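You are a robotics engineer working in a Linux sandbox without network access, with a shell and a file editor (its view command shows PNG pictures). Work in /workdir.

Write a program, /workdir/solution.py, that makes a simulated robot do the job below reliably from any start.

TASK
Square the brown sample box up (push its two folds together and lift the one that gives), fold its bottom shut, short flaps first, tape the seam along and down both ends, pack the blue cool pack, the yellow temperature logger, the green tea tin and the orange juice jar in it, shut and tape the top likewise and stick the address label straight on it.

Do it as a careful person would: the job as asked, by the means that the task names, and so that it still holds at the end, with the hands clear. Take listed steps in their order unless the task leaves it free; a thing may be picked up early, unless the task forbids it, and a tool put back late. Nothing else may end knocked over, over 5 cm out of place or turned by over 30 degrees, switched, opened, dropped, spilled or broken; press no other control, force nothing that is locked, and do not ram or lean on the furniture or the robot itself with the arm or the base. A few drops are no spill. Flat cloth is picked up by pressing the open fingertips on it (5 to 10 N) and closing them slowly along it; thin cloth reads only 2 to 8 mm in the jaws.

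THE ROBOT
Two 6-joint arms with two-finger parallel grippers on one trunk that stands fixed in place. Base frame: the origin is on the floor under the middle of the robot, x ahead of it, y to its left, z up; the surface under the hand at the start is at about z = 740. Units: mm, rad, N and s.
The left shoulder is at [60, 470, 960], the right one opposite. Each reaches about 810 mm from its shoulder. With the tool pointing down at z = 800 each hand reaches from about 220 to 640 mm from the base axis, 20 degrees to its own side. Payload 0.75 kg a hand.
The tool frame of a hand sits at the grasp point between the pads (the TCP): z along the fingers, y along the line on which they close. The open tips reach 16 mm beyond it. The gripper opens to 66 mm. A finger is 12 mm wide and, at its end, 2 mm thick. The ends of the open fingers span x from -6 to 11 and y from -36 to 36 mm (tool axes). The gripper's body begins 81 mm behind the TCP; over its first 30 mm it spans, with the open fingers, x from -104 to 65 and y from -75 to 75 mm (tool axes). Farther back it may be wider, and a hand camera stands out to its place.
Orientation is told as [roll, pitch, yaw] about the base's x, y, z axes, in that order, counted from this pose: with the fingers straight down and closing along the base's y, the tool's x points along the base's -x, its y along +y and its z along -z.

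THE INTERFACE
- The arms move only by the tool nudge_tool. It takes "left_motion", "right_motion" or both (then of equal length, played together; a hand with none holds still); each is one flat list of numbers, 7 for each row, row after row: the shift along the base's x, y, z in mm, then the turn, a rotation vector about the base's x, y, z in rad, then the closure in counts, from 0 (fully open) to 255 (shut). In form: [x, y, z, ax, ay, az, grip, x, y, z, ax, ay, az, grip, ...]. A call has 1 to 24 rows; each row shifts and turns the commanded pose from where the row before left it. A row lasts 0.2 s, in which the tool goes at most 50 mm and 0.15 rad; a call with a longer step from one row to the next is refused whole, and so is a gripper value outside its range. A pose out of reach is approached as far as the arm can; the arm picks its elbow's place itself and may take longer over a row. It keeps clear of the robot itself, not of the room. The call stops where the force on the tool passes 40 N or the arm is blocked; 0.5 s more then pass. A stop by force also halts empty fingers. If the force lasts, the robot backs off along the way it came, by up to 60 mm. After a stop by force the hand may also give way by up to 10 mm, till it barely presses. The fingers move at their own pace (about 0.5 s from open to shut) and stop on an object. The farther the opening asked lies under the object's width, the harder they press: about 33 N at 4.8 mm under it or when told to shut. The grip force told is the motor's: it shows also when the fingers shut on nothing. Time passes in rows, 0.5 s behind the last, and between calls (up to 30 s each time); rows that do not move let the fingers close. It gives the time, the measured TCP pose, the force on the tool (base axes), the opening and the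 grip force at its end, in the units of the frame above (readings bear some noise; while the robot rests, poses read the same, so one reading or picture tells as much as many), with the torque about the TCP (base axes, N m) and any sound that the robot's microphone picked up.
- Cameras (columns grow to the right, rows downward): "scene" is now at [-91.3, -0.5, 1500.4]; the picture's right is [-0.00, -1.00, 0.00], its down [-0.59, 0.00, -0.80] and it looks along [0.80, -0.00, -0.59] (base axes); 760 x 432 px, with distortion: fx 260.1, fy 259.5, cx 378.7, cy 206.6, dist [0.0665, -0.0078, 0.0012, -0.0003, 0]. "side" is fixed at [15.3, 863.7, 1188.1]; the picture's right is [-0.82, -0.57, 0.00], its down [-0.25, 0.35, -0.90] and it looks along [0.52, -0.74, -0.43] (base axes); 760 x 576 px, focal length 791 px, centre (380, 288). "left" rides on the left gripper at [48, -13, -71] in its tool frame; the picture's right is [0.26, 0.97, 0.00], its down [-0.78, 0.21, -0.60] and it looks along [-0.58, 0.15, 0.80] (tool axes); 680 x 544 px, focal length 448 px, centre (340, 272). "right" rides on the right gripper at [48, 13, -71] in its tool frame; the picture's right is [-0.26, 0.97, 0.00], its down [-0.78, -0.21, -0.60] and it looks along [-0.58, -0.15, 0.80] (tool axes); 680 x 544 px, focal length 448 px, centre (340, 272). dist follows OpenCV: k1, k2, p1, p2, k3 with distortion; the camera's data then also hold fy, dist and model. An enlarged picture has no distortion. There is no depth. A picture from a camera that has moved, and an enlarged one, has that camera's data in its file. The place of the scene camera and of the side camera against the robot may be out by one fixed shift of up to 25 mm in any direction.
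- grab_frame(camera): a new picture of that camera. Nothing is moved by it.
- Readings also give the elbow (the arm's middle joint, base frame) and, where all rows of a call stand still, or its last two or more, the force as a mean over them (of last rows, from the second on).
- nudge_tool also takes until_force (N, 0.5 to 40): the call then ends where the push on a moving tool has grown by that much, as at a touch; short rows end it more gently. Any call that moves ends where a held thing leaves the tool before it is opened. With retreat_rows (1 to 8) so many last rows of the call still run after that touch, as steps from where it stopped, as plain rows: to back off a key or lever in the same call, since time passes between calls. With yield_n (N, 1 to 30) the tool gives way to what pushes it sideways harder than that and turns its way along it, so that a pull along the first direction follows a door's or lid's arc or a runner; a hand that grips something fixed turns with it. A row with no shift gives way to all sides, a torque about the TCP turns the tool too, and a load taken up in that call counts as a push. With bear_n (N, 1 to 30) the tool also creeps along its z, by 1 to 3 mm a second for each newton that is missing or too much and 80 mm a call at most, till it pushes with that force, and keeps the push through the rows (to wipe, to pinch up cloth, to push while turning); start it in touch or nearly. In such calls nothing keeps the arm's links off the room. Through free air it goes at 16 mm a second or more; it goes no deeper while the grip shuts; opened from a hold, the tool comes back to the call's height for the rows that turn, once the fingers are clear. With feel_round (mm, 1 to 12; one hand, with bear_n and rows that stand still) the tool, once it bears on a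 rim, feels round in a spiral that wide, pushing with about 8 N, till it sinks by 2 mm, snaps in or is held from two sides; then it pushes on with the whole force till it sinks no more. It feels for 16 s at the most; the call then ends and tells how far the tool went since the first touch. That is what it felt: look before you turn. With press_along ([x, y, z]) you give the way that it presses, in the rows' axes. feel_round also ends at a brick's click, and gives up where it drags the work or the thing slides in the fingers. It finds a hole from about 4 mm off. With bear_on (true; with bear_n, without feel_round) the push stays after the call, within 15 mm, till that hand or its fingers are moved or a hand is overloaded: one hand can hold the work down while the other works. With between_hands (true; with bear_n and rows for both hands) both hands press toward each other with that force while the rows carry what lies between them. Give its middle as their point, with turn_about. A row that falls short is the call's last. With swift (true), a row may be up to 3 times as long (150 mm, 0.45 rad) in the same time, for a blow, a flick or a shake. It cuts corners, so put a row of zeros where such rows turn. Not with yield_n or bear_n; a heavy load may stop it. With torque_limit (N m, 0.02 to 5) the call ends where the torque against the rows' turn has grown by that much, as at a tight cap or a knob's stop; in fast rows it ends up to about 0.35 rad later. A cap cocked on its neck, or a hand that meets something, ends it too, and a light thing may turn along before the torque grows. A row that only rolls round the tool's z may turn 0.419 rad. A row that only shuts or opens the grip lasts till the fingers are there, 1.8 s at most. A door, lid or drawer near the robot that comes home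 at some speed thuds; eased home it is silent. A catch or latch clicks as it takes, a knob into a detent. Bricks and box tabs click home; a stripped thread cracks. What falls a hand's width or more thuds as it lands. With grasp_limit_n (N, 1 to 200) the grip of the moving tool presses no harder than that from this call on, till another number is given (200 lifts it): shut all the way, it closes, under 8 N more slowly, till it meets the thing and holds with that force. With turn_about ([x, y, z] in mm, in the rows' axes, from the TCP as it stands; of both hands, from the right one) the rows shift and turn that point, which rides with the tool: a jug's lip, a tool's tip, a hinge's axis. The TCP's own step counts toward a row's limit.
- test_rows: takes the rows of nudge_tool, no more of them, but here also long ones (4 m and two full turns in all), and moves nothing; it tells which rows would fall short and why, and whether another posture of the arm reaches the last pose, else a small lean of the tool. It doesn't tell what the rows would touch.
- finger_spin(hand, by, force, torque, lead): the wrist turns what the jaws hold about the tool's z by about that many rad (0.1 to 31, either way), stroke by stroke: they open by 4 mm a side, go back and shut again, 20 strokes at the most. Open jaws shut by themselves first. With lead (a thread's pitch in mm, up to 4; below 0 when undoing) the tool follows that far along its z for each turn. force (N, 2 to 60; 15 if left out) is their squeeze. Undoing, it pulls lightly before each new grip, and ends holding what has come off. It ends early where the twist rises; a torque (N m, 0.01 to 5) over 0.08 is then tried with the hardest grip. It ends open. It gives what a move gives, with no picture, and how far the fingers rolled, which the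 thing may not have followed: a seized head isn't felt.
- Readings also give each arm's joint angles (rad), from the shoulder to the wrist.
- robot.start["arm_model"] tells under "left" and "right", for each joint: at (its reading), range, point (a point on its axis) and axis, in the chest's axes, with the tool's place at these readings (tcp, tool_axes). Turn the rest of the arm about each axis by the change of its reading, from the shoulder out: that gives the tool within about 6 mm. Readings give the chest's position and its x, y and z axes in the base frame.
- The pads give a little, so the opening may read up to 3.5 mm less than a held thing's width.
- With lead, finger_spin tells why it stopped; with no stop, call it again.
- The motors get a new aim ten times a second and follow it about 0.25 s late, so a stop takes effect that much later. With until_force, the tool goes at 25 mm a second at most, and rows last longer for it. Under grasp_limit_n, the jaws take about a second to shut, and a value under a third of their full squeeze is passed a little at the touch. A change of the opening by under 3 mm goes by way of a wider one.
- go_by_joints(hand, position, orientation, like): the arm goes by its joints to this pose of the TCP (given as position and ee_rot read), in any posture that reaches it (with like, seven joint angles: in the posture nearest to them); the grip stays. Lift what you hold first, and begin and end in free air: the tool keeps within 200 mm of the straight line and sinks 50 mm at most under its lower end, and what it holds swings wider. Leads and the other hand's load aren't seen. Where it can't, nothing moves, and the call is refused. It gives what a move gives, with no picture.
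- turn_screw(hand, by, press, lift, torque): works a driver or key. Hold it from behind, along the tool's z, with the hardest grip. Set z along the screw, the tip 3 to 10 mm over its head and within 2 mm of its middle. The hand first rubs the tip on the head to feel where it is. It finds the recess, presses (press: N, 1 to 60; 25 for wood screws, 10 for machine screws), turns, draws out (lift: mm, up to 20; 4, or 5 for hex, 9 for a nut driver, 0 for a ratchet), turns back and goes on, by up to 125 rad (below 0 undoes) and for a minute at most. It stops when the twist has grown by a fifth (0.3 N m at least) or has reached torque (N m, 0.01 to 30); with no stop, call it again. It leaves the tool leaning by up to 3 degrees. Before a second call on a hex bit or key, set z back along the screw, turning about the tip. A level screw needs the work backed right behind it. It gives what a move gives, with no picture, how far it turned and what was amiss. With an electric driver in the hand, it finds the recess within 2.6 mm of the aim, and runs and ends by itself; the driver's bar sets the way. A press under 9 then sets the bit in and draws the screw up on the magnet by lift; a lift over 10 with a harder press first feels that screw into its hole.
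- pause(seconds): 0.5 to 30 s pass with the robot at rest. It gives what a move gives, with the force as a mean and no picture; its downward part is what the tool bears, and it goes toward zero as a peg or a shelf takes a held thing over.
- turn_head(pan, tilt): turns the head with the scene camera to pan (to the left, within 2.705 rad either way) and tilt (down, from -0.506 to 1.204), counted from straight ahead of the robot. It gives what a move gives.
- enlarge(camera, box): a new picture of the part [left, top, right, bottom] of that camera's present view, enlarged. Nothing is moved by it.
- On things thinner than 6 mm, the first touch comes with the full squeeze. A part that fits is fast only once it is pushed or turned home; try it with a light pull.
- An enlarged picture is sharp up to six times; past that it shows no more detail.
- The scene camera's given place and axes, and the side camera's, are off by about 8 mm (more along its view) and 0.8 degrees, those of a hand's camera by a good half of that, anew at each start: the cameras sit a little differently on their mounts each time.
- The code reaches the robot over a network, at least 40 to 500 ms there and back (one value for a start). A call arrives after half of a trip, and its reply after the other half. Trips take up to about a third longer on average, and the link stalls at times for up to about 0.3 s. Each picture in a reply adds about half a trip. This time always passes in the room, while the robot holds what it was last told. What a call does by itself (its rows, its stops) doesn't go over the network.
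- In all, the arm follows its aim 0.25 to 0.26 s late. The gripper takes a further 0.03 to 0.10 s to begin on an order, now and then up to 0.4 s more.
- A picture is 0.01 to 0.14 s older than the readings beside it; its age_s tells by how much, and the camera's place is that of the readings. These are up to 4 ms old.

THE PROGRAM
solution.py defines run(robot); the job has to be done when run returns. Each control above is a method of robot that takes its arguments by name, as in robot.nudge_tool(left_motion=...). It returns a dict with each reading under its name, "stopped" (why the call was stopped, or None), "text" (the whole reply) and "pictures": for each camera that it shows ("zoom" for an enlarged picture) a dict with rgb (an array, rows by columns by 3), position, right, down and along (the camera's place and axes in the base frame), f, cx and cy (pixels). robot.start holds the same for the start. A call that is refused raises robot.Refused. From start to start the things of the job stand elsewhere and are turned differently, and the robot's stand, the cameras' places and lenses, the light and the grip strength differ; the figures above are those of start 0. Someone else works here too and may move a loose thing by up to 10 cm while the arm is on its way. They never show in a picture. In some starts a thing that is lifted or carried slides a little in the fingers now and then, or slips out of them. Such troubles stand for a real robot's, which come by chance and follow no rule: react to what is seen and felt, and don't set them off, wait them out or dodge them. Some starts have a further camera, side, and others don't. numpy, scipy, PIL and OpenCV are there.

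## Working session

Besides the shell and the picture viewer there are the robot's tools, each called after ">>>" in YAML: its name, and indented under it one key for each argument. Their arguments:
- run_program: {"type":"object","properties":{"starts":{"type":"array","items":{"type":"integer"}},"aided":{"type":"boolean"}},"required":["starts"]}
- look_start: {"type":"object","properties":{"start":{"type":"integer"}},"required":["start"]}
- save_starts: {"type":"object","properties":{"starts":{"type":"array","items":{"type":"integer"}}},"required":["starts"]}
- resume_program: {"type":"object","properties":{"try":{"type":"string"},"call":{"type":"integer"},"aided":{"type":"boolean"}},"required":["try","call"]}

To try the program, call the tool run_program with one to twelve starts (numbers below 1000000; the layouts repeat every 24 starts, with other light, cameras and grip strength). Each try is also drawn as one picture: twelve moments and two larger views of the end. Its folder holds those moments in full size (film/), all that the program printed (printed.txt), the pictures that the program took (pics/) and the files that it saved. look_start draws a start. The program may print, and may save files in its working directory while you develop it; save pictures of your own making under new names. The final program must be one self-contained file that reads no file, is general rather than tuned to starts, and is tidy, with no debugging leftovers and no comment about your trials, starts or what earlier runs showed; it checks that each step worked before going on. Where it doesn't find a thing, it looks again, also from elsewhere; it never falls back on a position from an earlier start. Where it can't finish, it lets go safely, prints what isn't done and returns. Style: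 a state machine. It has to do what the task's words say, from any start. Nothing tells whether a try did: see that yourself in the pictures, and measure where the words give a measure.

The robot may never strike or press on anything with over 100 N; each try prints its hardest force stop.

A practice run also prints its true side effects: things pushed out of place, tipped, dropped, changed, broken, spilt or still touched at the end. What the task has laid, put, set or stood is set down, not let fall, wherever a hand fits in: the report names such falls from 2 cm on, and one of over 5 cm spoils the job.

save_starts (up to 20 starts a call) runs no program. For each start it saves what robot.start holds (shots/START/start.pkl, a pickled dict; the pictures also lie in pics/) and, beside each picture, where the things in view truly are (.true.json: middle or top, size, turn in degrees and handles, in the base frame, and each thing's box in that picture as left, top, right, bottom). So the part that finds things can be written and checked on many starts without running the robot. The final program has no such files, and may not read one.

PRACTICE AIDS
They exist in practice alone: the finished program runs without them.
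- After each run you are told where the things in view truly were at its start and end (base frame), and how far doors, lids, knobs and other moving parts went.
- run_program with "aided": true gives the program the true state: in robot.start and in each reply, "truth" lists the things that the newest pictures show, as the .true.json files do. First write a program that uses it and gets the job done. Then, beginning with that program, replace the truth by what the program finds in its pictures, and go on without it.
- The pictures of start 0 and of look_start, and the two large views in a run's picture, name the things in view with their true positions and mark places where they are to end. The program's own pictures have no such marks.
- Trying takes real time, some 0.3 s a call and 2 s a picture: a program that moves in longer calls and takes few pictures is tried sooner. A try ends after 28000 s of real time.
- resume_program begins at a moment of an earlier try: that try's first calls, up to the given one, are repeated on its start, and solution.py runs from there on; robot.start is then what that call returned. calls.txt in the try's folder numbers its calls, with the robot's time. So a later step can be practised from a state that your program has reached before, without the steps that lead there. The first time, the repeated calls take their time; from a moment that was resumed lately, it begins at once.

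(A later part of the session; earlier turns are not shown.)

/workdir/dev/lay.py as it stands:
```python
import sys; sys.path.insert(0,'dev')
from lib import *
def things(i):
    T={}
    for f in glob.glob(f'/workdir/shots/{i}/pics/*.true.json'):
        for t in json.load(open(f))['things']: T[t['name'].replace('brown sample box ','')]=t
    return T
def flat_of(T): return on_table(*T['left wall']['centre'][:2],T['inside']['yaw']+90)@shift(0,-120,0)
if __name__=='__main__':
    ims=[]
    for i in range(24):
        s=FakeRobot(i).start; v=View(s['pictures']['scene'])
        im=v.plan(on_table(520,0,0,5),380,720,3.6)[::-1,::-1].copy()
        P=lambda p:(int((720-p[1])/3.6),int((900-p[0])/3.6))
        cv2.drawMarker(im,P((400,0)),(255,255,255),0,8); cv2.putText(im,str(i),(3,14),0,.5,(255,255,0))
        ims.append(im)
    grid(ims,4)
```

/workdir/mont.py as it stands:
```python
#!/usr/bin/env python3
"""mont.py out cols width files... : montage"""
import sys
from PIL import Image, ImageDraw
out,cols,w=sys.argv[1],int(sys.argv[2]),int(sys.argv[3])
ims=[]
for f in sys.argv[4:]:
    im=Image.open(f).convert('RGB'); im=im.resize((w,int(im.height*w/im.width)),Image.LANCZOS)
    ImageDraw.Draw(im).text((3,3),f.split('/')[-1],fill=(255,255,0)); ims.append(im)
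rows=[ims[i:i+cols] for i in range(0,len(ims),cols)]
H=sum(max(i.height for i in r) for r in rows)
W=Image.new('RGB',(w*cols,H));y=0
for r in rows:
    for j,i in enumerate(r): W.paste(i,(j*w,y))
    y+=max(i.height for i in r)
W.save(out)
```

```bash
cd /workdir && for f in dev/e7.py dev/e10.py dev/e12.py dev/e15.py dev/e18.py dev/e19.py dev/e20.py dev/e21.py; do echo "=== $f"; cat $f; done
```

```text
=== dev/e7.py
def main(rig,S,tag):
    F=S['flat']; L,R=rig.arms; y=F[:3,1]
    lp=lambda y,z,el:F@aim((0,y,z),(0,-cos(el),-sin(el)),X)@shift(1.3,0,-16)
    rp=lambda y,z,el:F@aim((0,y,z),(0,cos(el),-sin(el)),Y)@shift(-4,33,-16)
    def rep(t):
        side(rig,F[:3,3]+60*Z); I=inverse(F)
        print(t,'lw',TRUTH['left wall']['now'],'tilt',TRUTH.get('brown sample box',{}).get('tilt'),place(I@L.now,(-1.3,0,16)),L.force,place(I@R.now,(4,-33,16)),R.force)
    rig.swing({L:lp(213,100,88),R:rp(-213,100,80)})
    rig.move({L:lp(212,12,88),R:rp(-212,12,80)},free=True,speed=60); rig.settle(L,R)
    rig.move({L:lp(212,0,88),R:rp(-212,1,80)},speed=30)
    def at(th):
        s=-min(130,170*(1-cos(th))); el=np.interp(th,[15,90],[80,35]); r=np.interp(th,[2,15,40,90],[170,170,165,150]); d=np.interp(th,[2,30,90],[8,6,3])
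        return lp(207+s,np.interp(th,[20,80],[0,6]),min(88,130-th)),rp(-35+s-r*cos(th)-d*sin(th),3.7+r*sin(th)-d*cos(th),el)
    rig.move(dict(zip((L,R),at(2))),speed=30); rig.press({L:-20*y,R:20*y}); rep(2)
    def go(a,b,f):
        u=unit(y*(240+170*cos(b))-Z*170*sin(b)*.5); L.push,R.push=-f*y,f*u
        P=[at(t) for t in np.linspace(a,b,int(abs(b-a)/3)+1)[1:]]; rig.move({L:[p[0] for p in P],R:[p[1] for p in P]},speed=15 if b<20 else 50); rep(b)
    go(2,6,20); go(6,15,15)
    if TRUTH['left wall']['now']<5 and not DRY: return
    go(15,55,5); go(55,90,3); go(90,97,3); mark(rig,'sq',**S)
    L.push=R.push=0*y
    rig.move({R:shift(0,-90,30)@R.goal},speed=40); rep('free')
    rig.call('pause',seconds=10); rep('10s')
=== dev/e10.py
def main(rig,S,tag):
    L,R=rig.arms; y=S['flat'][:3,1]
    def rep(t): look(rig,vec(400,40,880),230); tr(t)
    def sd(t=None):
        side(rig,vec(400,40,890),210)
        if t: tr(t)
    if tag=='sq':
        F=S['flat']@shift(2,-130,0)
        def V(th,off=0):
            h=th/2; d=33/np.tan(np.radians(h))-3.7/sin(h)-off
            return tips(F,(0,-35-170*cos(th)+d*cos(h),3.7+170*sin(th)-d*sin(h)),(0,cos(h),-sin(h)),Y)
        L.push=0*y; R.push=-2*Z
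        rig.move({L:[shift(0,25,20)@L.goal,shift(0,100,100)@L.goal,shift(0,180,160)@L.goal],R:V(92)},speed=80)
        rig.move({R:[V(t) for t in range(95,135,4)]},speed=60); rep('over'); show(rig,R); R.push=0*Z
        rig.move({R:[V(t,(131-t)*.4) for t in range(127,84,-4)]+[shift(0,-60,50)@V(85,20)]},speed=60); rep('free')
        th=70 if DRY else TRUTH['back wall']['now']-0; th=70 if DRY else 180-th
        if not DRY: F=true_flat(S)
        B=F@shift(0,85-85*cos(th),3.7+85*sin(th))@turn(Y,-90)
        def hold(B,lean,gap=0): return {a:tips(B,(0,a.sign*(123.7+gap),12),(-sin(lean),-a.sign*cos(lean),0),-a.sign*Z) for a in rig.arms}
        L.opening=R.opening=52
        rig.move(hold(shift(0,0,60)@B,25,70),free=True); rig.move(hold(B,25,50),free=True); rig.move(hold(B,25,0),speed=40); rig.press({a:-a.sign*6*y for a in rig.arms}); sd('held')
        U=on_table(400,40,0,137.3)
        path=[hold(shift(0,0,90)@B,25)]+[hold(stepped(shift(0,0,90)@B,step(shift(0,0,90)@B,shift(0,0,40)@U)*k),25-25*k) for k in np.linspace(0,1,7)[1:]]
        rig.move({a:[p[a] for p in path] for a in rig.arms},speed=80); sd('turned')
        rig.move(hold(shift(0,0,-1)@U,0),speed=40); rig.press({a:0*y for a in rig.arms}); rig.move(hold(U,0,25),speed=40); rep('stands'); sd()
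        for a in rig.arms: print(a.joints)
        S['B']=U if DRY else true_box(S); print(S['B'][:3,3],heading(S['B'][:,0]))
        rig.move({a:shift(0,a.sign*20,150)@a.goal for a in rig.arms})
        mark(rig,'up',**S)
    B=S['B']; L.opening=R.opening=20
    def Q(ph,r=60,off=5): return {a:tips(B,(0,a.sign*(120-r*sin(ph)+off*cos(ph)),46.7+r*cos(ph)+off*sin(ph)),(0,-a.sign*cos(e),-sin(e)),a.sign*X) for a in rig.arms for e in [np.interp(ph,[0,90,135],[35,60,78])]}
    def go(a,b,**k):
        path=[Q(t,**k) for t in np.linspace(a,b,int(abs(b-a)/8)+2)]; rig.move({a:[p[a] for p in path] for a in rig.arms},speed=70)
    rig.move(Q(-15))
    for top in (90,120,150):
        go(-15 if top==90 else 30,top); rep(top); show(rig,L); go(top,30); rep('off')
    go(30,125); rig.call('pause',seconds=20); sd('hold'); go(125,30); rep('held20'); mark(rig,'bent',**S)
=== dev/e12.py
def main(rig,S,tag):
    L,R=rig.arms; B=S['B']@shift(6,-5,0)@turn(Z,1.5)
    def hold(B,lean,gap=0): return {a:tips(B,(0,a.sign*(123.7+gap),12),(-a.sign*sin(lean),-a.sign*cos(lean),0),-a.sign*Z) for a in rig.arms}
    rig.move({a:shift(0,a.sign*80,50)@a.goal for a in rig.arms}); rig.obstacles=[Block(B,(89,124,138))]
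    def P(a,ph,r=70,off=3):
        e=np.interp(ph,[90,150],[70,90]); return B@aim((0,a.sign*(120-r*sin(ph)+off*cos(ph)),46.7+r*cos(ph)+off*sin(ph)),(0,-a.sign*cos(e),-sin(e)),-a.sign*X)@shift(1.3,0,-16)
    path={a:[shift(0,0,60)@P(a,60)]+[P(a,t) for t in range(60,171,10)] for a in rig.arms}
    rig.swing(path); rig.move(path,speed=60); rep(rig,170); show(rig,L); show(rig,R); rig.move({a:p[::-1] for a,p in path.items()}); rep(rig,'off')
    if not DRY: B=true_box(S)
    L.opening=R.opening=52
    U=on_table(390,0,58,137.3); rig.obstacles=[Block(B,(89,124,138))]; rig.swing({a:[hold(B,0,30)[a],hold(U,42)[a]] for a in rig.arms}); print(L.joints,L.aim_joints); rig.move(hold(B,0),speed=40); rig.press({a:-a.sign*6*B[:3,1] for a in rig.arms})
    U=on_table(390,0,58,137.3); A=shift(0,0,20)@B
    rig.move(hold(A,0))
    for k in (.33,.66,1):
        T=stepped(A,step(A,shift(0,0,20)@U)*k)
        for a in rig.arms: a.push=-a.sign*6*T[:3,1]
        rig.move(hold(T,42*k),rest=0)
    rig.move(hold(U,42),speed=40); rig.press({a:0*Z for a in rig.arms}); rig.move(hold(U,42,25),speed=40); rep(rig,'yawed')
    B=S['B']=U if DRY else true_box(S); print(B[:3,3],heading(B[:,0]))
    rig.obstacles=[Block(B,(89,124,138))]
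    def Q(ph,r=68,off=6): return {a:tips(B,(a.sign*(85-r*sin(ph)+off*cos(ph)),0,50.5+r*cos(ph)+off*sin(ph)),(-a.sign*cos(e),0,-sin(e)),-a.sign*Y) for a in rig.arms for e in [np.interp(ph,[0,90],[35,42])]}
    def go(a,b): both(rig,[Q(t,r=np.interp(t,[40,90],[68,45])) for t in np.linspace(a,b,int(abs(b-a)/8)+2)],speed=60)
    rig.swing({a:[T,Q(90)[a]] for a,T in Q(-15,off=20).items()}); rig.move(Q(-15),free=True)
    go(-15,25); rep(rig,25); go(25,60); rep(rig,60); go(60,90); rep(rig,90); sd(rig); go(90,20); rep(rig,'off')
    rig.move({a:shift(0,a.sign*60,60)@a.goal for a in rig.arms}); mark(rig,'long',**S)
    G=gauge(S)@on_table(461,-219,5,30); g=aim((-92,-26.3,0),(sin(20),0,-cos(20)),Y); R.opening=66
    rig.swing({R:shift(0,0,130)@G@g}); rig.hand_view(R); rig.move({R:shift(0,0,40)@G@g},free=True); rig.move({R:G@g},speed=50); rig.settle(R); f0=R.force
    rig.jaws({R:0},5); show(rig,R,'gripped'); rig.hand_view(R); S['g']=inverse(G)@R.now; S['G']=G
    rig.move({R:shift(0,0,150)@G@g},speed=60); show(rig,R,'lifted'); rig.hand_view(R); tr()
    M=on_table(330,-230,180,200); T=M@gun_at(0,0,80)@g; rig.swing({R:[T]}); show(rig,R,'up'); print(R.joints); rig.hand_view(R); tr()
    look(rig,place(M,(0,0,100)),130); side(rig,place(M,(0,0,100)),130); mark(rig,'gun',**S)
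=== dev/e15.py
def main(rig,S,tag):
    L,R=rig.arms; B=S['B']; M=B@shift(0,0,54)@turn(Z,90); rig.obstacles=[Block(B,(89,124,138))]
    def Q(ph,r=68,off=6): return {a:tips(B,(a.sign*(85-r*sin(ph)+off*cos(ph)),0,50.5+r*cos(ph)+off*sin(ph)),(-a.sign*cos(e),0,-sin(e)),-a.sign*Y) for a in rig.arms for e in [np.interp(ph,[0,90],[35,42])]}
    def go(a,b): both(rig,[Q(t,r=np.interp(t,[40,90],[68,60])) for t in np.linspace(a,b,int(abs(b-a)/8)+2)],speed=60)
    rig.move(Q(15),free=True); go(15,90); rep(rig,90); show(rig,L); show(rig,R); rig.press({a:-6*Z for a in rig.arms}); rep(rig,'pressed'); show(rig,L); show(rig,R)
    L.push=R.push=0*Z; go(90,25); rep(rig,'off'); rig.move({a:shift(0,a.sign*60,60)@a.goal for a in rig.arms})
    if not DRY: B=S['B']=true_box(S); M=B@shift(0,0,54)@turn(Z,90)
    G=gauge(S)@on_table(461,-219,5,30); t=25; g=aim((-82,-26.3,1),(sin(t),0,-cos(t)),-Y); R.opening=50; L.opening=66
    H=lambda s,z,e=55:tips(M,(s,0,z),(-cos(e),0,-sin(e)),Y)
    rig.swing({R:shift(0,0,130)@G@g,L:[H(40,110),H(40,0)]}); rig.move({R:shift(0,0,40)@G@g},free=True); rig.move({R:G@g},speed=50); rig.settle(R,L)
    rig.jaws({R:0},5); g=inverse(G)@R.now; S['G']=G; R.load=(4,place(inverse(g),(-20,-10,0)))
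    rig.move({R:shift(0,0,150)@G@g},speed=60); show(rig,R,'lifted')
    rig.hand_view(L); rig.move({L:H(40,4)},speed=50); rig.press({L:-14*Z}); show(rig,L,'holds'); rig.hand_view(L); rep(rig,'held')
    R.load_balls=np.c_[place(inverse(g),[(0,0,0),(90,-55,0),(-160,-26,0)]),[62,35,30]]
    rig.swing({R:[M@gun_at(-170,30,90)@g,M@gun_at(-136,-60,90)@g,M@gun_at(-136,12,90)@g,M@gun_at(130,12,50)@g,M@gun_at(136,-70,42)@g]}); rig.settle(R); show(rig,R,'ready'); print(R.joints)
    look(rig,place(M,(-130,0,50)),150); tr(); g2=inverse(true_gun(S,R.now@inverse(g)))@R.now; print('in hand',six(g@inverse(g2))); S['g']=g2; mark(rig,'ready',**S)
=== dev/e18.py
def main(rig,S,tag):
    L,R=rig.arms; B=S['B']; M=B@shift(0,0,52.5)@turn(Z,90); g=S['g']=shift(4.3,0,0)@S['g']; I=inverse(M)
    R.push_point=place(inverse(g),ROLLER); P=lambda s,z,e:M@gun_at(s,z,e)@g
    def st(t,pic=False):
        G=I@R.now@inverse(g); print(rig.n,t,'roller',place(G,ROLLER),'e %.0f'%np.degrees(np.arctan2(-G[2,0],-G[0,0])),'w',R.width)
        if pic: look(rig,place(M@G,ROLLER),100)
    def push(s,z): R.push=s*M[:3,0]+z*Z
    W=135.7
    for e,f in ((95,8),(105,4),(118,4),(130,4),(130,8)):
        rig.move({R:P(-155,-60,e)},free=True); rig.move({R:P(-W,-60,e)},speed=30); rig.press({R:f*M[:3,0]}); st((e,f))
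        rig.move({R:P(-W,-35,e)},speed=25); st('up')
        if any('rip' in l.split('heard')[1] for x in LOG[-3:] for l in x[3]['text'].split('\n') if 'heard' in l): break
        push(0,0)
    rig.move({R:P(-W,0,e)},speed=40); st('edge',1); push(0,0); rig.move({R:[P(-W,20,e),P(-112,20,e)]},speed=40); st('over',1); push(2,-5); rig.move({R:P(-108,12,e)},speed=30); st('on top',1)
    rig.move({R:P(-20,12,75)},speed=50); st(-20,1)
    H=lambda z,e=45:tips(M,(-10,-68,z),(0,cos(e),-sin(e)),-X)
    L.push=0*Z; rig.move({L:[shift(0,0,40)@L.goal,shift(0,80,110)@L.goal]},speed=80)
    rig.obstacles=[Block(B@shift(0,0,-43),(89,124,96))]
    rig.swing({L:[H(50),H(0)]}); rig.move({L:H(4)},speed=50); rig.press({L:-12*Z})
    rig.move({R:P(112,12,45)},speed=50); st(112); mark(rig,'end',**S)
    push(3,0); rig.move({R:P(150,8,36)},speed=40); st('beyond',1); push(0,-3); rig.move({R:P(146,-20,32)},speed=30); st('below'); sd(rig,place(M,(130,0,0)),90)
    push(-4,-3); rig.move({R:P(W,-25,32)},speed=30); st('wall'); rig.move({R:P(W,-75,32)},speed=30); st('down',1); mark(rig,'down',**S)
    for e in (42,50,58): rig.move({R:P(W+max(e-50,0)*.4,-75,e)},speed=30); st(e)
    push(0,0); rig.move({R:P(160,-80,56)},speed=30); st('off'); rig.move({R:P(175,-60,60)},speed=30); st('off',1)
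    rig.move({R:P(180,80,60)}); st('up'); rig.move({R:P(-100,100,80)}); look(rig,place(M,(0,0,-30)),120); tr()
=== dev/e19.py
def main(rig,S,tag):
    L,R=rig.arms; B=S['B']; M=B@shift(0,0,52.5)@turn(Z,90); g=S['g']; I=inverse(M)
    P=lambda s,z,e:M@gun_at(s,z,e)@g
    def st(t,pic=False):
        G=I@R.now@inverse(g); print(rig.n,t,'roller',place(G,ROLLER),'e %.0f'%np.degrees(np.arctan2(-G[2,0],-G[0,0])),'w',R.width,I[:3,:3]@R.force)
        if pic: look(rig,place(M,(124,0,-40)),80); print('    true',place(I@true_gun(S,M@G),ROLLER) if 'red tape gun' in TRUTH else '')
    def push(s,z): R.push=s*M[:3,0]+z*Z
    W=135.7
    push(3,0); rig.move({R:P(140,5,34)},speed=40); st('beyond'); push(0,-2); rig.move({R:P(138,-12,30)},speed=30); st('below')
    for f,z in ((5,-20),(7,-32),(9,-44),(11,-56)):
        rig.press({R:-f*M[:3,0]-2*Z}); rig.move({R:P(W,z,30)},speed=30); st(f,1)
    rig.move({R:P(W,-5,30)},speed=30); st('back up',1); rig.move({R:P(W,-60,30)},speed=30); st('down',1)
    push(0,0)
    for s in (150,170,190,210): rig.move({R:P(s,-60+(s-150),30+(s-150)*.6)},speed=60); st(s)
    rig.move({R:P(200,100,70)}); st('up'); rig.move({R:P(-100,130,80)}); look(rig,place(M,(0,0,-30)),130); tr()
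    G=S['G']; g0=inverse(true_gun(S,R.now@inverse(g)))@R.now; print(six(g@inverse(g0)))
    rig.swing({R:shift(0,0,100)@G@g0}); rig.hand_view(R); rig.move({R:shift(0,0,20)@G@g0},free=True); rig.move({R:shift(0,0,-2)@G@g0},speed=40); R.load=(0,Z); R.load_balls=np.zeros((0,4)); R.push_point=TIP; rig.jaws({R:55}); rig.move({R:shift(0,0,110)@R.goal})
    L.push=0*Z; rig.move({L:shift(0,40,80)@L.goal})
    C=aim(place(M,(-270,130,40)),M[:3,:3]@vec(146,-130,-100),np.cross(M[:3,:3]@vec(146,-130,-100),Z))@turn(Z,90)
    for k in (0,180):
        T=C@turn(Z,k)@inverse(R.mount)
        if R.ease([T])[0]>0: rig.swing({R:[T]}); rig.hand_view(R); break
    else: print('no view')
    rig.swing({R:rest_pose(R)}); rep(rig,'done'); mark(rig,'taped',**S)
=== dev/e20.py
def main(rig,S,tag):
    L,R=rig.arms; B=S['B']; rig.obstacles=[Block(B@shift(0,0,-43),(89,124,96))]
    def lab(t,at):
        look(rig,at,85); x=TRUTH.get('address label',{}); print(rig.n,t,{k:x.get(k) for k in('centre','yaw','tilt','foot_top_z','size')},R.width,R.force,place(R.now,TIP))
    A=gauge(S)@on_table(410,-390,0,75); T=B@shift(-45,0,52.5)@turn(Z,-90)
    def grip(h,p,k): return aim((-57+15,-21*np.clip(h/40,-1,1),0),(cos(p)*cos(h),cos(p)*sin(h),-sin(p)),Z*k)@pose(-TIP)
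    def test(W):
        P=[shift(0,0,150)@W,W@shift(0,0,-25),W]; sc,q=R.ease(P[1:])
        if sc<0 or room(R.joints_for(W))<0: return '-'
        if DRY: return 'o'
        C=[R.command]+[R.command_for(R.joints_for(x),np.zeros(6)) for x in P]
        r=rig.robot.test_rows(right_motion=[float(x) for a,b in zip(C,C[1:]) for x in (*step(a,b),140)]); rig.n+=1; RES.append((W,R.joints_for(W),r['text']))
        if len(RES)<3: print({k:v for k,v in r.items() if k!='truth'})
        return 'B' if 'body' in r['text'] else 'x' if 'short' in r['text'] else 'o'
    RES=[]; ok=[]
    for x,y,w in ((410,-390,0),(345,-342,-28),(366,-494,-21),(384,-498,7),(394,-546,9),(373,-418,27)):
        rows=[]
        for p in (20,35,50):
            for k in (1,-1):
                t=''.join(test(on_table(x,y,w,75)@grip(h,p,k)) for h in range(-100,101,25)); rows.append(t)
                if x==410 and p==35: ok+=[(min(R.ease([A@grip(h,p,k)])[0],R.ease([T@grip(h,p,k)])[0])-abs(h-60)/900,h,k) for h,c in zip(range(-100,101,25),t) if c=='o']
        print(x,y,w,*rows)
    pickle.dump(RES,open('res.pkl','wb')); _,h,k=max(ok); print(h,k); g=S['lg']=grip(h,35,k)
    R.opening=44; rig.swing({L:rest_pose(L),R:[shift(0,0,70)@A@g@shift(0,0,-25),A@g]}); rig.hand_view(R)
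    rig.move({R:A@g@shift(0,0,-25)},free=True); rig.settle(R); rig.hand_view(R); rig.move({R:A@g},speed=40); lab('at',A[:3,3]); rig.hand_view(R)
    rig.jaws({R:0},5); lab('shut',A[:3,3]); rig.hand_view(R); mark(rig,'pinched',**S)
    rig.move({R:shift(-15,0,15)@A@g},speed=30); lab('up',A[:3,3]); rig.hand_view(R)
    rig.move({R:shift(-30,0,90)@A@g},speed=50); lab('off',A[:3,3]+70*Z); rig.hand_view(R)
    rig.swing({R:[shift(0,0,90)@T@g,T@g]}); lab('over',T[:3,3]+50*Z); sd(rig,T[:3,3]+50*Z,90); mark(rig,'over',**S)
    rig.move({R:shift(0,0,8)@T@g},speed=40); lab('down',T[:3,3]); sd(rig,T[:3,3],70); rig.hand_view(R)
    rig.jaws({R:10},5); lab('open',T[:3,3]); rig.move({R:pose(-50*unit((T@g)[:3,2]*(1,1,0)))@R.goal},speed=30); lab('away',T[:3,3]); sd(rig,T[:3,3],70); print(T[:3,3],heading(T[:,0]))
=== dev/e21.py
def main(rig,S,tag):
    L,R=rig.arms; B=S['B']; g=S['lg']; T=B@shift(-45,0,52.5)@turn(Z,-90); I=inverse(T)
    def lab(t):
        sd(rig,T[:3,3],75); x=TRUTH.get('address label',{}); print(rig.n,t,[x.get(k) for k in('centre','yaw','foot_top_z')],R.force,place(I@R.now,TIP),TRUTH.get('front bottom flap',{}).get('centre'))
    H=lambda z,e=45:tips(B,(62,0,52.5+z),(-cos(e),0,-sin(e)),-Y)
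    L.opening=66; rig.swing({L:[H(50),H(0)]}); rig.move({L:H(4)},speed=50); rig.press({L:-14*Z})
    rig.move({R:shift(0,0,4)@T@g},speed=40); lab('down'); rig.jaws({R:10},5); mark(rig,'laid',**S)
    for k in range(4): rig.move({R:pose(-15*unit((T@g)[:3,2]*(1,1,0)))@R.goal},speed=30); lab('away')
    R.opening=0; rig.move({R:shift(0,0,70)@R.goal}); look(rig,T[:3,3],85)
    D=lambda x,y,z:tips(T,(x,y,z),(0,cos(55),-sin(55)),-X)
    R.opening=50; rig.swing({R:[D(0,0,60),D(0,0,0)]})
    for x,y in ((10,0),(-15,0),(-15,-22)):
        rig.move({R:[D(x,y,25),D(x,y,4)]},speed=60); rig.press({R:-6*Z}); R.push=0*Z; rig.move({R:D(x,y,30)}); lab('pressed')
    rig.move({R:D(0,-150,100)}); look(rig,T[:3,3],85)
```

View /workdir/start0/pics/000_scene.png

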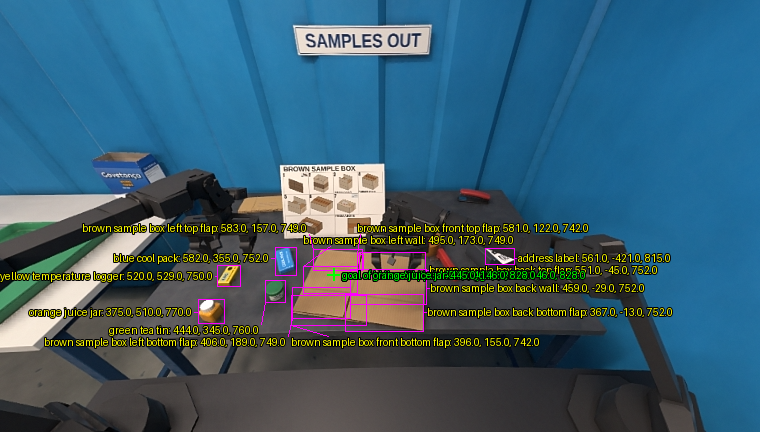

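```bash
cd /workdir && ls runs | tr '\n' ' '; ls runs/001*/ runs/001*/pics runs/002*/pics | head -80; python3 -c "
import sys; sys.path.insert(0,'dev')
from lay import *
T=things(3)
for n in T:
    if 'wall' not in n and 'flap' not in n: print(n,T[n])
"; cat dev/a13.py; python3 dev/a13.py
```

```text
003_start0 004_start3 005_start20 005_start27 005_start3 005_start44 006_start3 007_start3 008_start3 009_start3 010_start3 011_start3 012_start3 013_start3 014_start3 015_start3 016_start3 017_start3 018_start3 019_start3 020_start3 021_start3 022_start3 023_start3 024_start3 025_start3 026_start3 027_start3 028_start3 029_start3 030_start3 031_start3 032_start3 brown sample box {'name': 'brown sample box', 'centre': [415.0, 170.0, 742.0], 'size': [240.0, 101.0, 4.0], 'yaw': -90.0, 'tilt': 0, 'foot_top_z': [740.0, 743.0], 'box': [174, 0, 186, 46]}
blue cool pack {'name': 'blue cool pack', 'centre': [585.0, 454.0, 752.0], 'size': [110.0, 54.0, 24.0], 'yaw': 176.0, 'tilt': 0, 'foot_top_z': [740.0, 764.0], 'box': [279, 165, 364, 270]}
inside {'name': 'brown sample box inside', 'top': [370.0, 170.0, 828.0], 'size': [228.0, 158.0], 'yaw': -90.0}
yellow temperature logger {'name': 'yellow temperature logger', 'centre': [416.0, 466.0, 750.0], 'size': [75.0, 40.0, 20.0], 'yaw': -163.0, 'tilt': 0, 'foot_top_z': [740.0, 760.0], 'box': [367, 9, 424, 108]}
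green tea tin {'name': 'green tea tin', 'centre': [301.0, 328.0, 760.0], 'size': [54.0, 54.0, 40.0], 'yaw': 100.0, 'tilt': 0, 'foot_top_z': [740.0, 780.0]}
orange juice jar {'name': 'orange juice jar', 'centre': [407.0, 358.0, 770.0], 'size': [44.0, 44.0, 61.0], 'yaw': 14.0, 'tilt': 0, 'foot_top_z': [740.0, 801.0], 'box': [241, 0, 302, 40]}
address label {'name': 'address label', 'centre': [410.0, -390.0, 815.0], 'size': [76.0, 114.0, 0.0], 'yaw': -90.0, 'tilt': 0, 'foot_top_z': [814.0, 816.0]}
red tape gun {'name': 'red tape gun', 'centre': [424.0, -233.0, 769.0], 'size': [307.0, 125.0, 58.0], 'yaw': 5.0, 'tilt': 0, 'foot_top_z': [740.0, 798.0], 'handles': [[332.0, -258.0, 769.0]]}
from lay import *
for i in range(24):
    T=things(i); g=T.get('red tape gun',dict(centre=[0,0,0],yaw=0)); G=on_table(*g['centre'][:2],g['yaw'])@shift(38.1,10.7,0); F=flat_of(T); l=T['address label']
    print(i,'box',F[:2,3].round(),round(heading(F[:,0])),'gun',G[:2,3].round(),g['yaw'],'grip',place(G,(-80,-26,0))[:2].round(),'end',place(G,(-187,-26,0))[:2].round(),'label',l['centre'][:2],l['yaw'],*[f"{n.split()[-1]} {int(T[n]['centre'][0])},{int(T[n]['centre'][1])}" for n in('blue cool pack','yellow temperature logger','green tea tin','orange juice jar') if n in T])
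0 box [474.  55.] -10 gun [38. 11.] 0 grip [-42. -15.] end [-149.  -15.] label [561.0, -421.0] -66.0 pack 582,355 logger 520,529 tin 444,345 jar 375,510
1 box [328.  59.] 23 gun [ 476. -193.] 8.0 grip [ 401. -230.] end [ 295. -245.] label [440.0, -403.0] -92.0 pack 476,340 logger 332,525 tin 317,358 jar 442,497
2 box [480. -61.] -4 gun [38. 11.] 0 grip [-42. -15.] end [-149.  -15.] label [394.0, -546.0] -81.0 pack 388,288 logger 515,210 tin 422,435 jar 593,337
3 box [415.  85.] 0 gun [ 461. -219.] 5.0 grip [ 384. -252.] end [ 277. -261.] label [410.0, -390.0] -90.0 pack 585,454 logger 416,466 tin 301,328 jar 407,358
4 box [476.  10.] -6 gun [ 485. -285.] 10.0 grip [ 410. -324.] end [ 305. -343.] label [562.0, -473.0] -97.0 pack 628,291 logger 437,331 tin 387,452 jar 355,304
5 box [431.  46.] -17 gun [ 582. -277.] -6.0 grip [ 500. -295.] end [ 393. -284.] label [485.0, -493.0] -71.0 pack 643,384 logger 482,451 tin 386,446 jar 402,351
6 box [471. -36.] 8 gun [ 560. -339.] 15.0 grip [ 489. -385.] end [ 386. -412.] label [420.0, -567.0] -94.0 pack 454,355 logger 681,257 tin 332,302 jar 561,248
7 box [424. -24.] 7 gun [ 445. -293.] 2.0 grip [ 366. -322.] end [ 259. -325.] label [384.0, -498.0] -83.0 pack 502,464 logger 430,342 tin 346,442 jar 470,251
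8 box [494.  27.] 3 gun [38. 11.] 0 grip [-42. -15.] end [-149.  -15.] label [407.0, -496.0] -55.0 pack 638,383 logger 373,544 tin 300,356 jar 521,368
9 box [375. -68.] -4 gun [38. 11.] 0 grip [-42. -15.] end [-149.  -15.] label [454.0, -576.0] -57.0 pack 487,307 logger 428,439 tin 298,250 jar 451,192
10 box [420. -48.] 14 gun [ 524. -341.] -6.0 grip [ 442. -359.] end [ 335. -348.] label [436.0, -540.0] -90.0 pack 594,260 logger 446,345 tin 291,262 jar 383,221
11 box [515.  85.] 0 gun [38. 11.] 0 grip [-42. -15.] end [-149.  -15.] label [510.0, -390.0] -90.0 pack 514,537 logger 685,375 tin 347,464 jar 407,548
12 box [414. -28.] 5 gun [38. 11.] 0 grip [-42. -15.] end [-149.  -15.] label [489.0, -531.0] -97.0 pack 559,400 logger 384,381 tin 322,268 jar 424,273
13 box [415.  15.] 7 gun [ 618. -267.] 2.0 grip [ 539. -296.] end [ 432. -299.] label [490.0, -492.0] -58.0 pack 604,320 logger 480,380 tin 401,324 jar 445,502
14 box [396. 145.] 32 gun [ 512. -139.] 8.0 grip [ 437. -176.] end [ 331. -191.] label [345.0, -342.0] -118.0 pack 540,480 logger 440,443 tin 314,599 jar 339,448
15 box [449.  50.] 11 gun [ 586. -192.] -5.0 grip [ 504. -211.] end [ 397. -201.] label [397.0, -409.0] -114.0 pack 486,399 logger 694,358 tin 391,453 jar 503,520
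16 box [394.  96.] -1 gun [ 527. -220.] 19.0 grip [ 459. -271.] end [ 358. -306.] label [554.0, -466.0] -73.0 pack 480,355 logger 657,423 tin 463,456 jar 363,521
17 box [441.  -9.] -6 gun [ 467. -279.] 10.0 grip [ 392. -318.] end [ 287. -337.] label [499.0, -524.0] -94.0 pack 580,315 logger 391,275 tin 413,361 jar 476,282
18 box [405.  -4.] 31 gun [ 507. -326.] -1.0 grip [ 427. -351.] end [ 320. -349.] label [366.0, -494.0] -111.0 pack 463,279 logger 319,331 tin 432,402 jar 596,369
19 box [482. 117.] -3 gun [ 450. -194.] -8.0 grip [ 367. -208.] end [ 261. -193.] label [373.0, -418.0] -63.0 pack 469,426 logger 431,553 tin 322,418 jar 327,545
20 box [415. -65.] 0 gun [38. 11.] 0 grip [-42. -15.] end [-149.  -15.] label [410.0, -540.0] -90.0 pack 495,310 logger 399,330 tin 407,213 jar 250,317
21 box [436. -31.] -24 gun [38. 11.] 0 grip [-42. -15.] end [-149.  -15.] label [519.0, -567.0] -83.0 pack 642,286 logger 323,392 tin 502,277 jar 401,258
22 box [372.  36.] 14 gun [ 504. -224.] 21.0 grip [ 438. -277.] end [ 338. -316.] label [454.0, -512.0] -70.0 pack 614,90 logger 424,436 tin 374,322 jar 296,336
23 box [414.  24.] 20 gun [ 480. -286.] -1.0 grip [ 400. -311.] end [ 293. -309.] label [448.0, -493.0] -92.0 pack 559,427 logger 646,229 tin 308,325 jar 316,433ls: cannot access 'runs/001*/': No such file or directory
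ls: cannot access 'runs/001*/pics': No such file or directory
ls: cannot access 'runs/002*/pics': No such file or directory
```

```bash
cd /workdir && python3 mont.py v/m.png 3 560 shots/{0,5,17,14,7,10}/pics/*left.png
```

```text
(no output)
```

View /workdir/v/m.png

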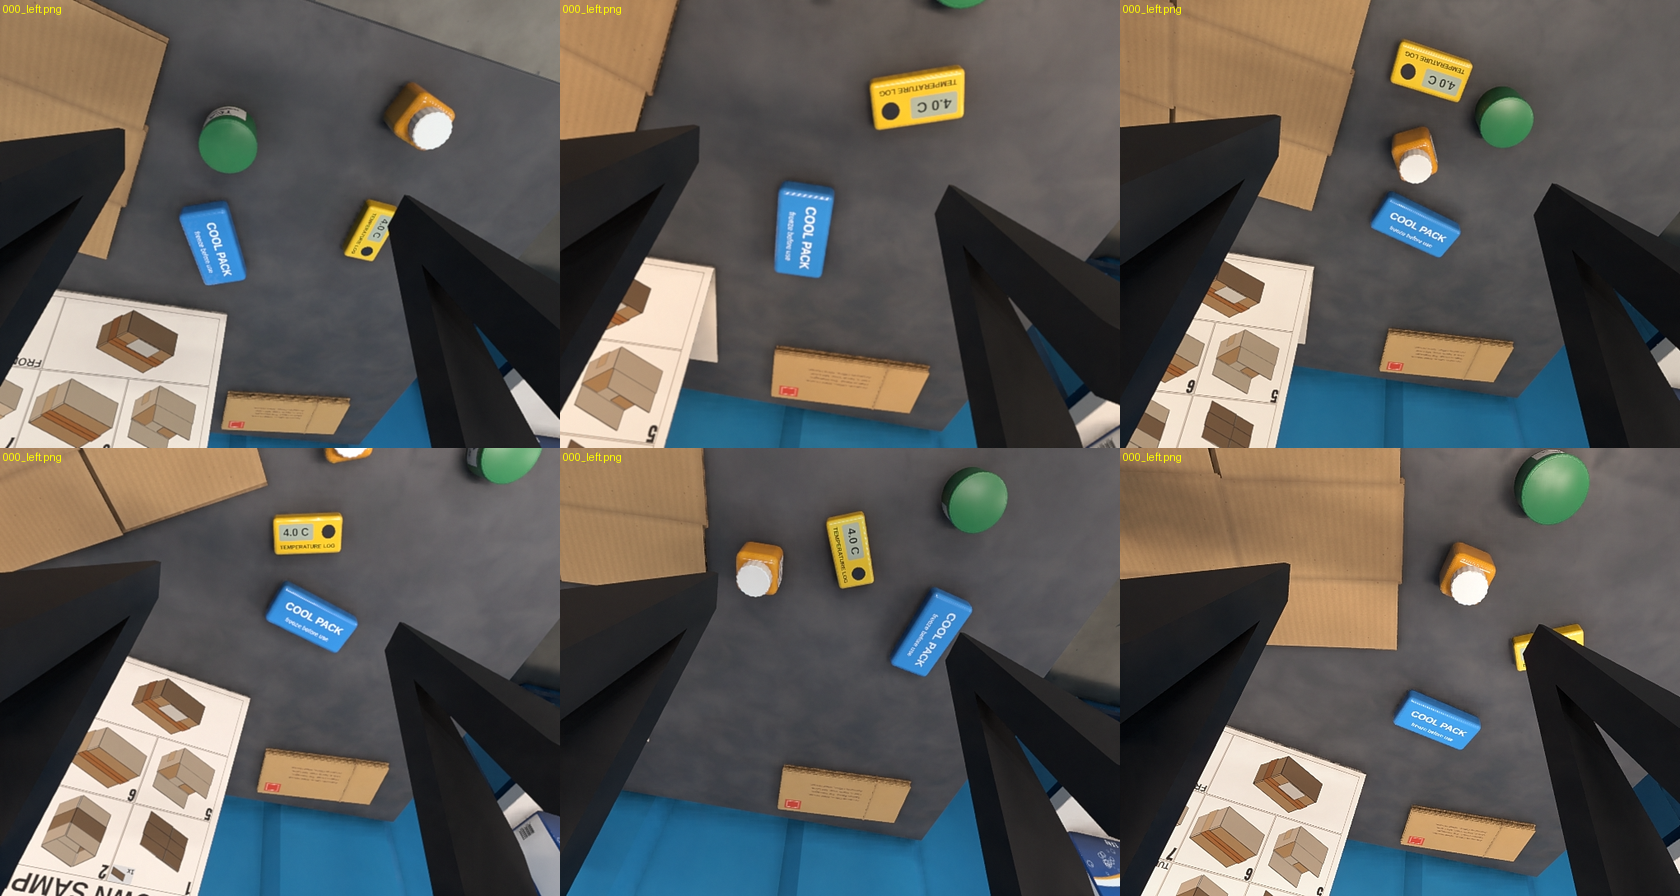

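```bash
cd /workdir && ls runs/009_start3/views | tail -3; ls runs/022_start3/views runs/025_start3/views runs/029_start3/views runs/031_start3/views | grep png | tr '\n' ' '
```

```text
0057_side.png
0059_side.pkl
0059_side.png
0111_head.png 0113_head.png 0124_head.png 0129_head.png 0131_head.png 0133_head.png 0134_side.png 0136_head.png 0141_head.png 0143_head.png 0145_head.png 0156_left.png 0159_left.png 0160_head.png 0166_head.png 0190_head.png 0193_head.png 0196_head.png 0199_head.png 0201_head.png 0203_head.png 0210_head.png 0212_right.png 0220_right.png 0222_head.png 0526_right.png 0532_right.png 0534_head.png 0535_right.png 0537_head.png 0538_right.png 0541_head.png 0542_right.png 0544_head.png 0545_right.png 0549_head.png 0550_side.png 0553_head.png 0554_side.png 0555_right.png 0557_head.png 0559_head.png 0560_side.png 
```

```bash
cd /workdir && ls runs/009_start3/views | grep head.png; python3 mont.py v/m.png 3 560 runs/009_start3/views/0045_head.png runs/025_start3/views/{0160_head,0166_head,0156_left}.png runs/029_start3/views/{0212_right,0220_right,0222_head}.png runs/031_start3/views/{0526_right,0532_right,0534_head,0545_right,0549_head}.png
```

```text
0004_head.png
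0005_head.png
0044_head.png
0045_head.png
```

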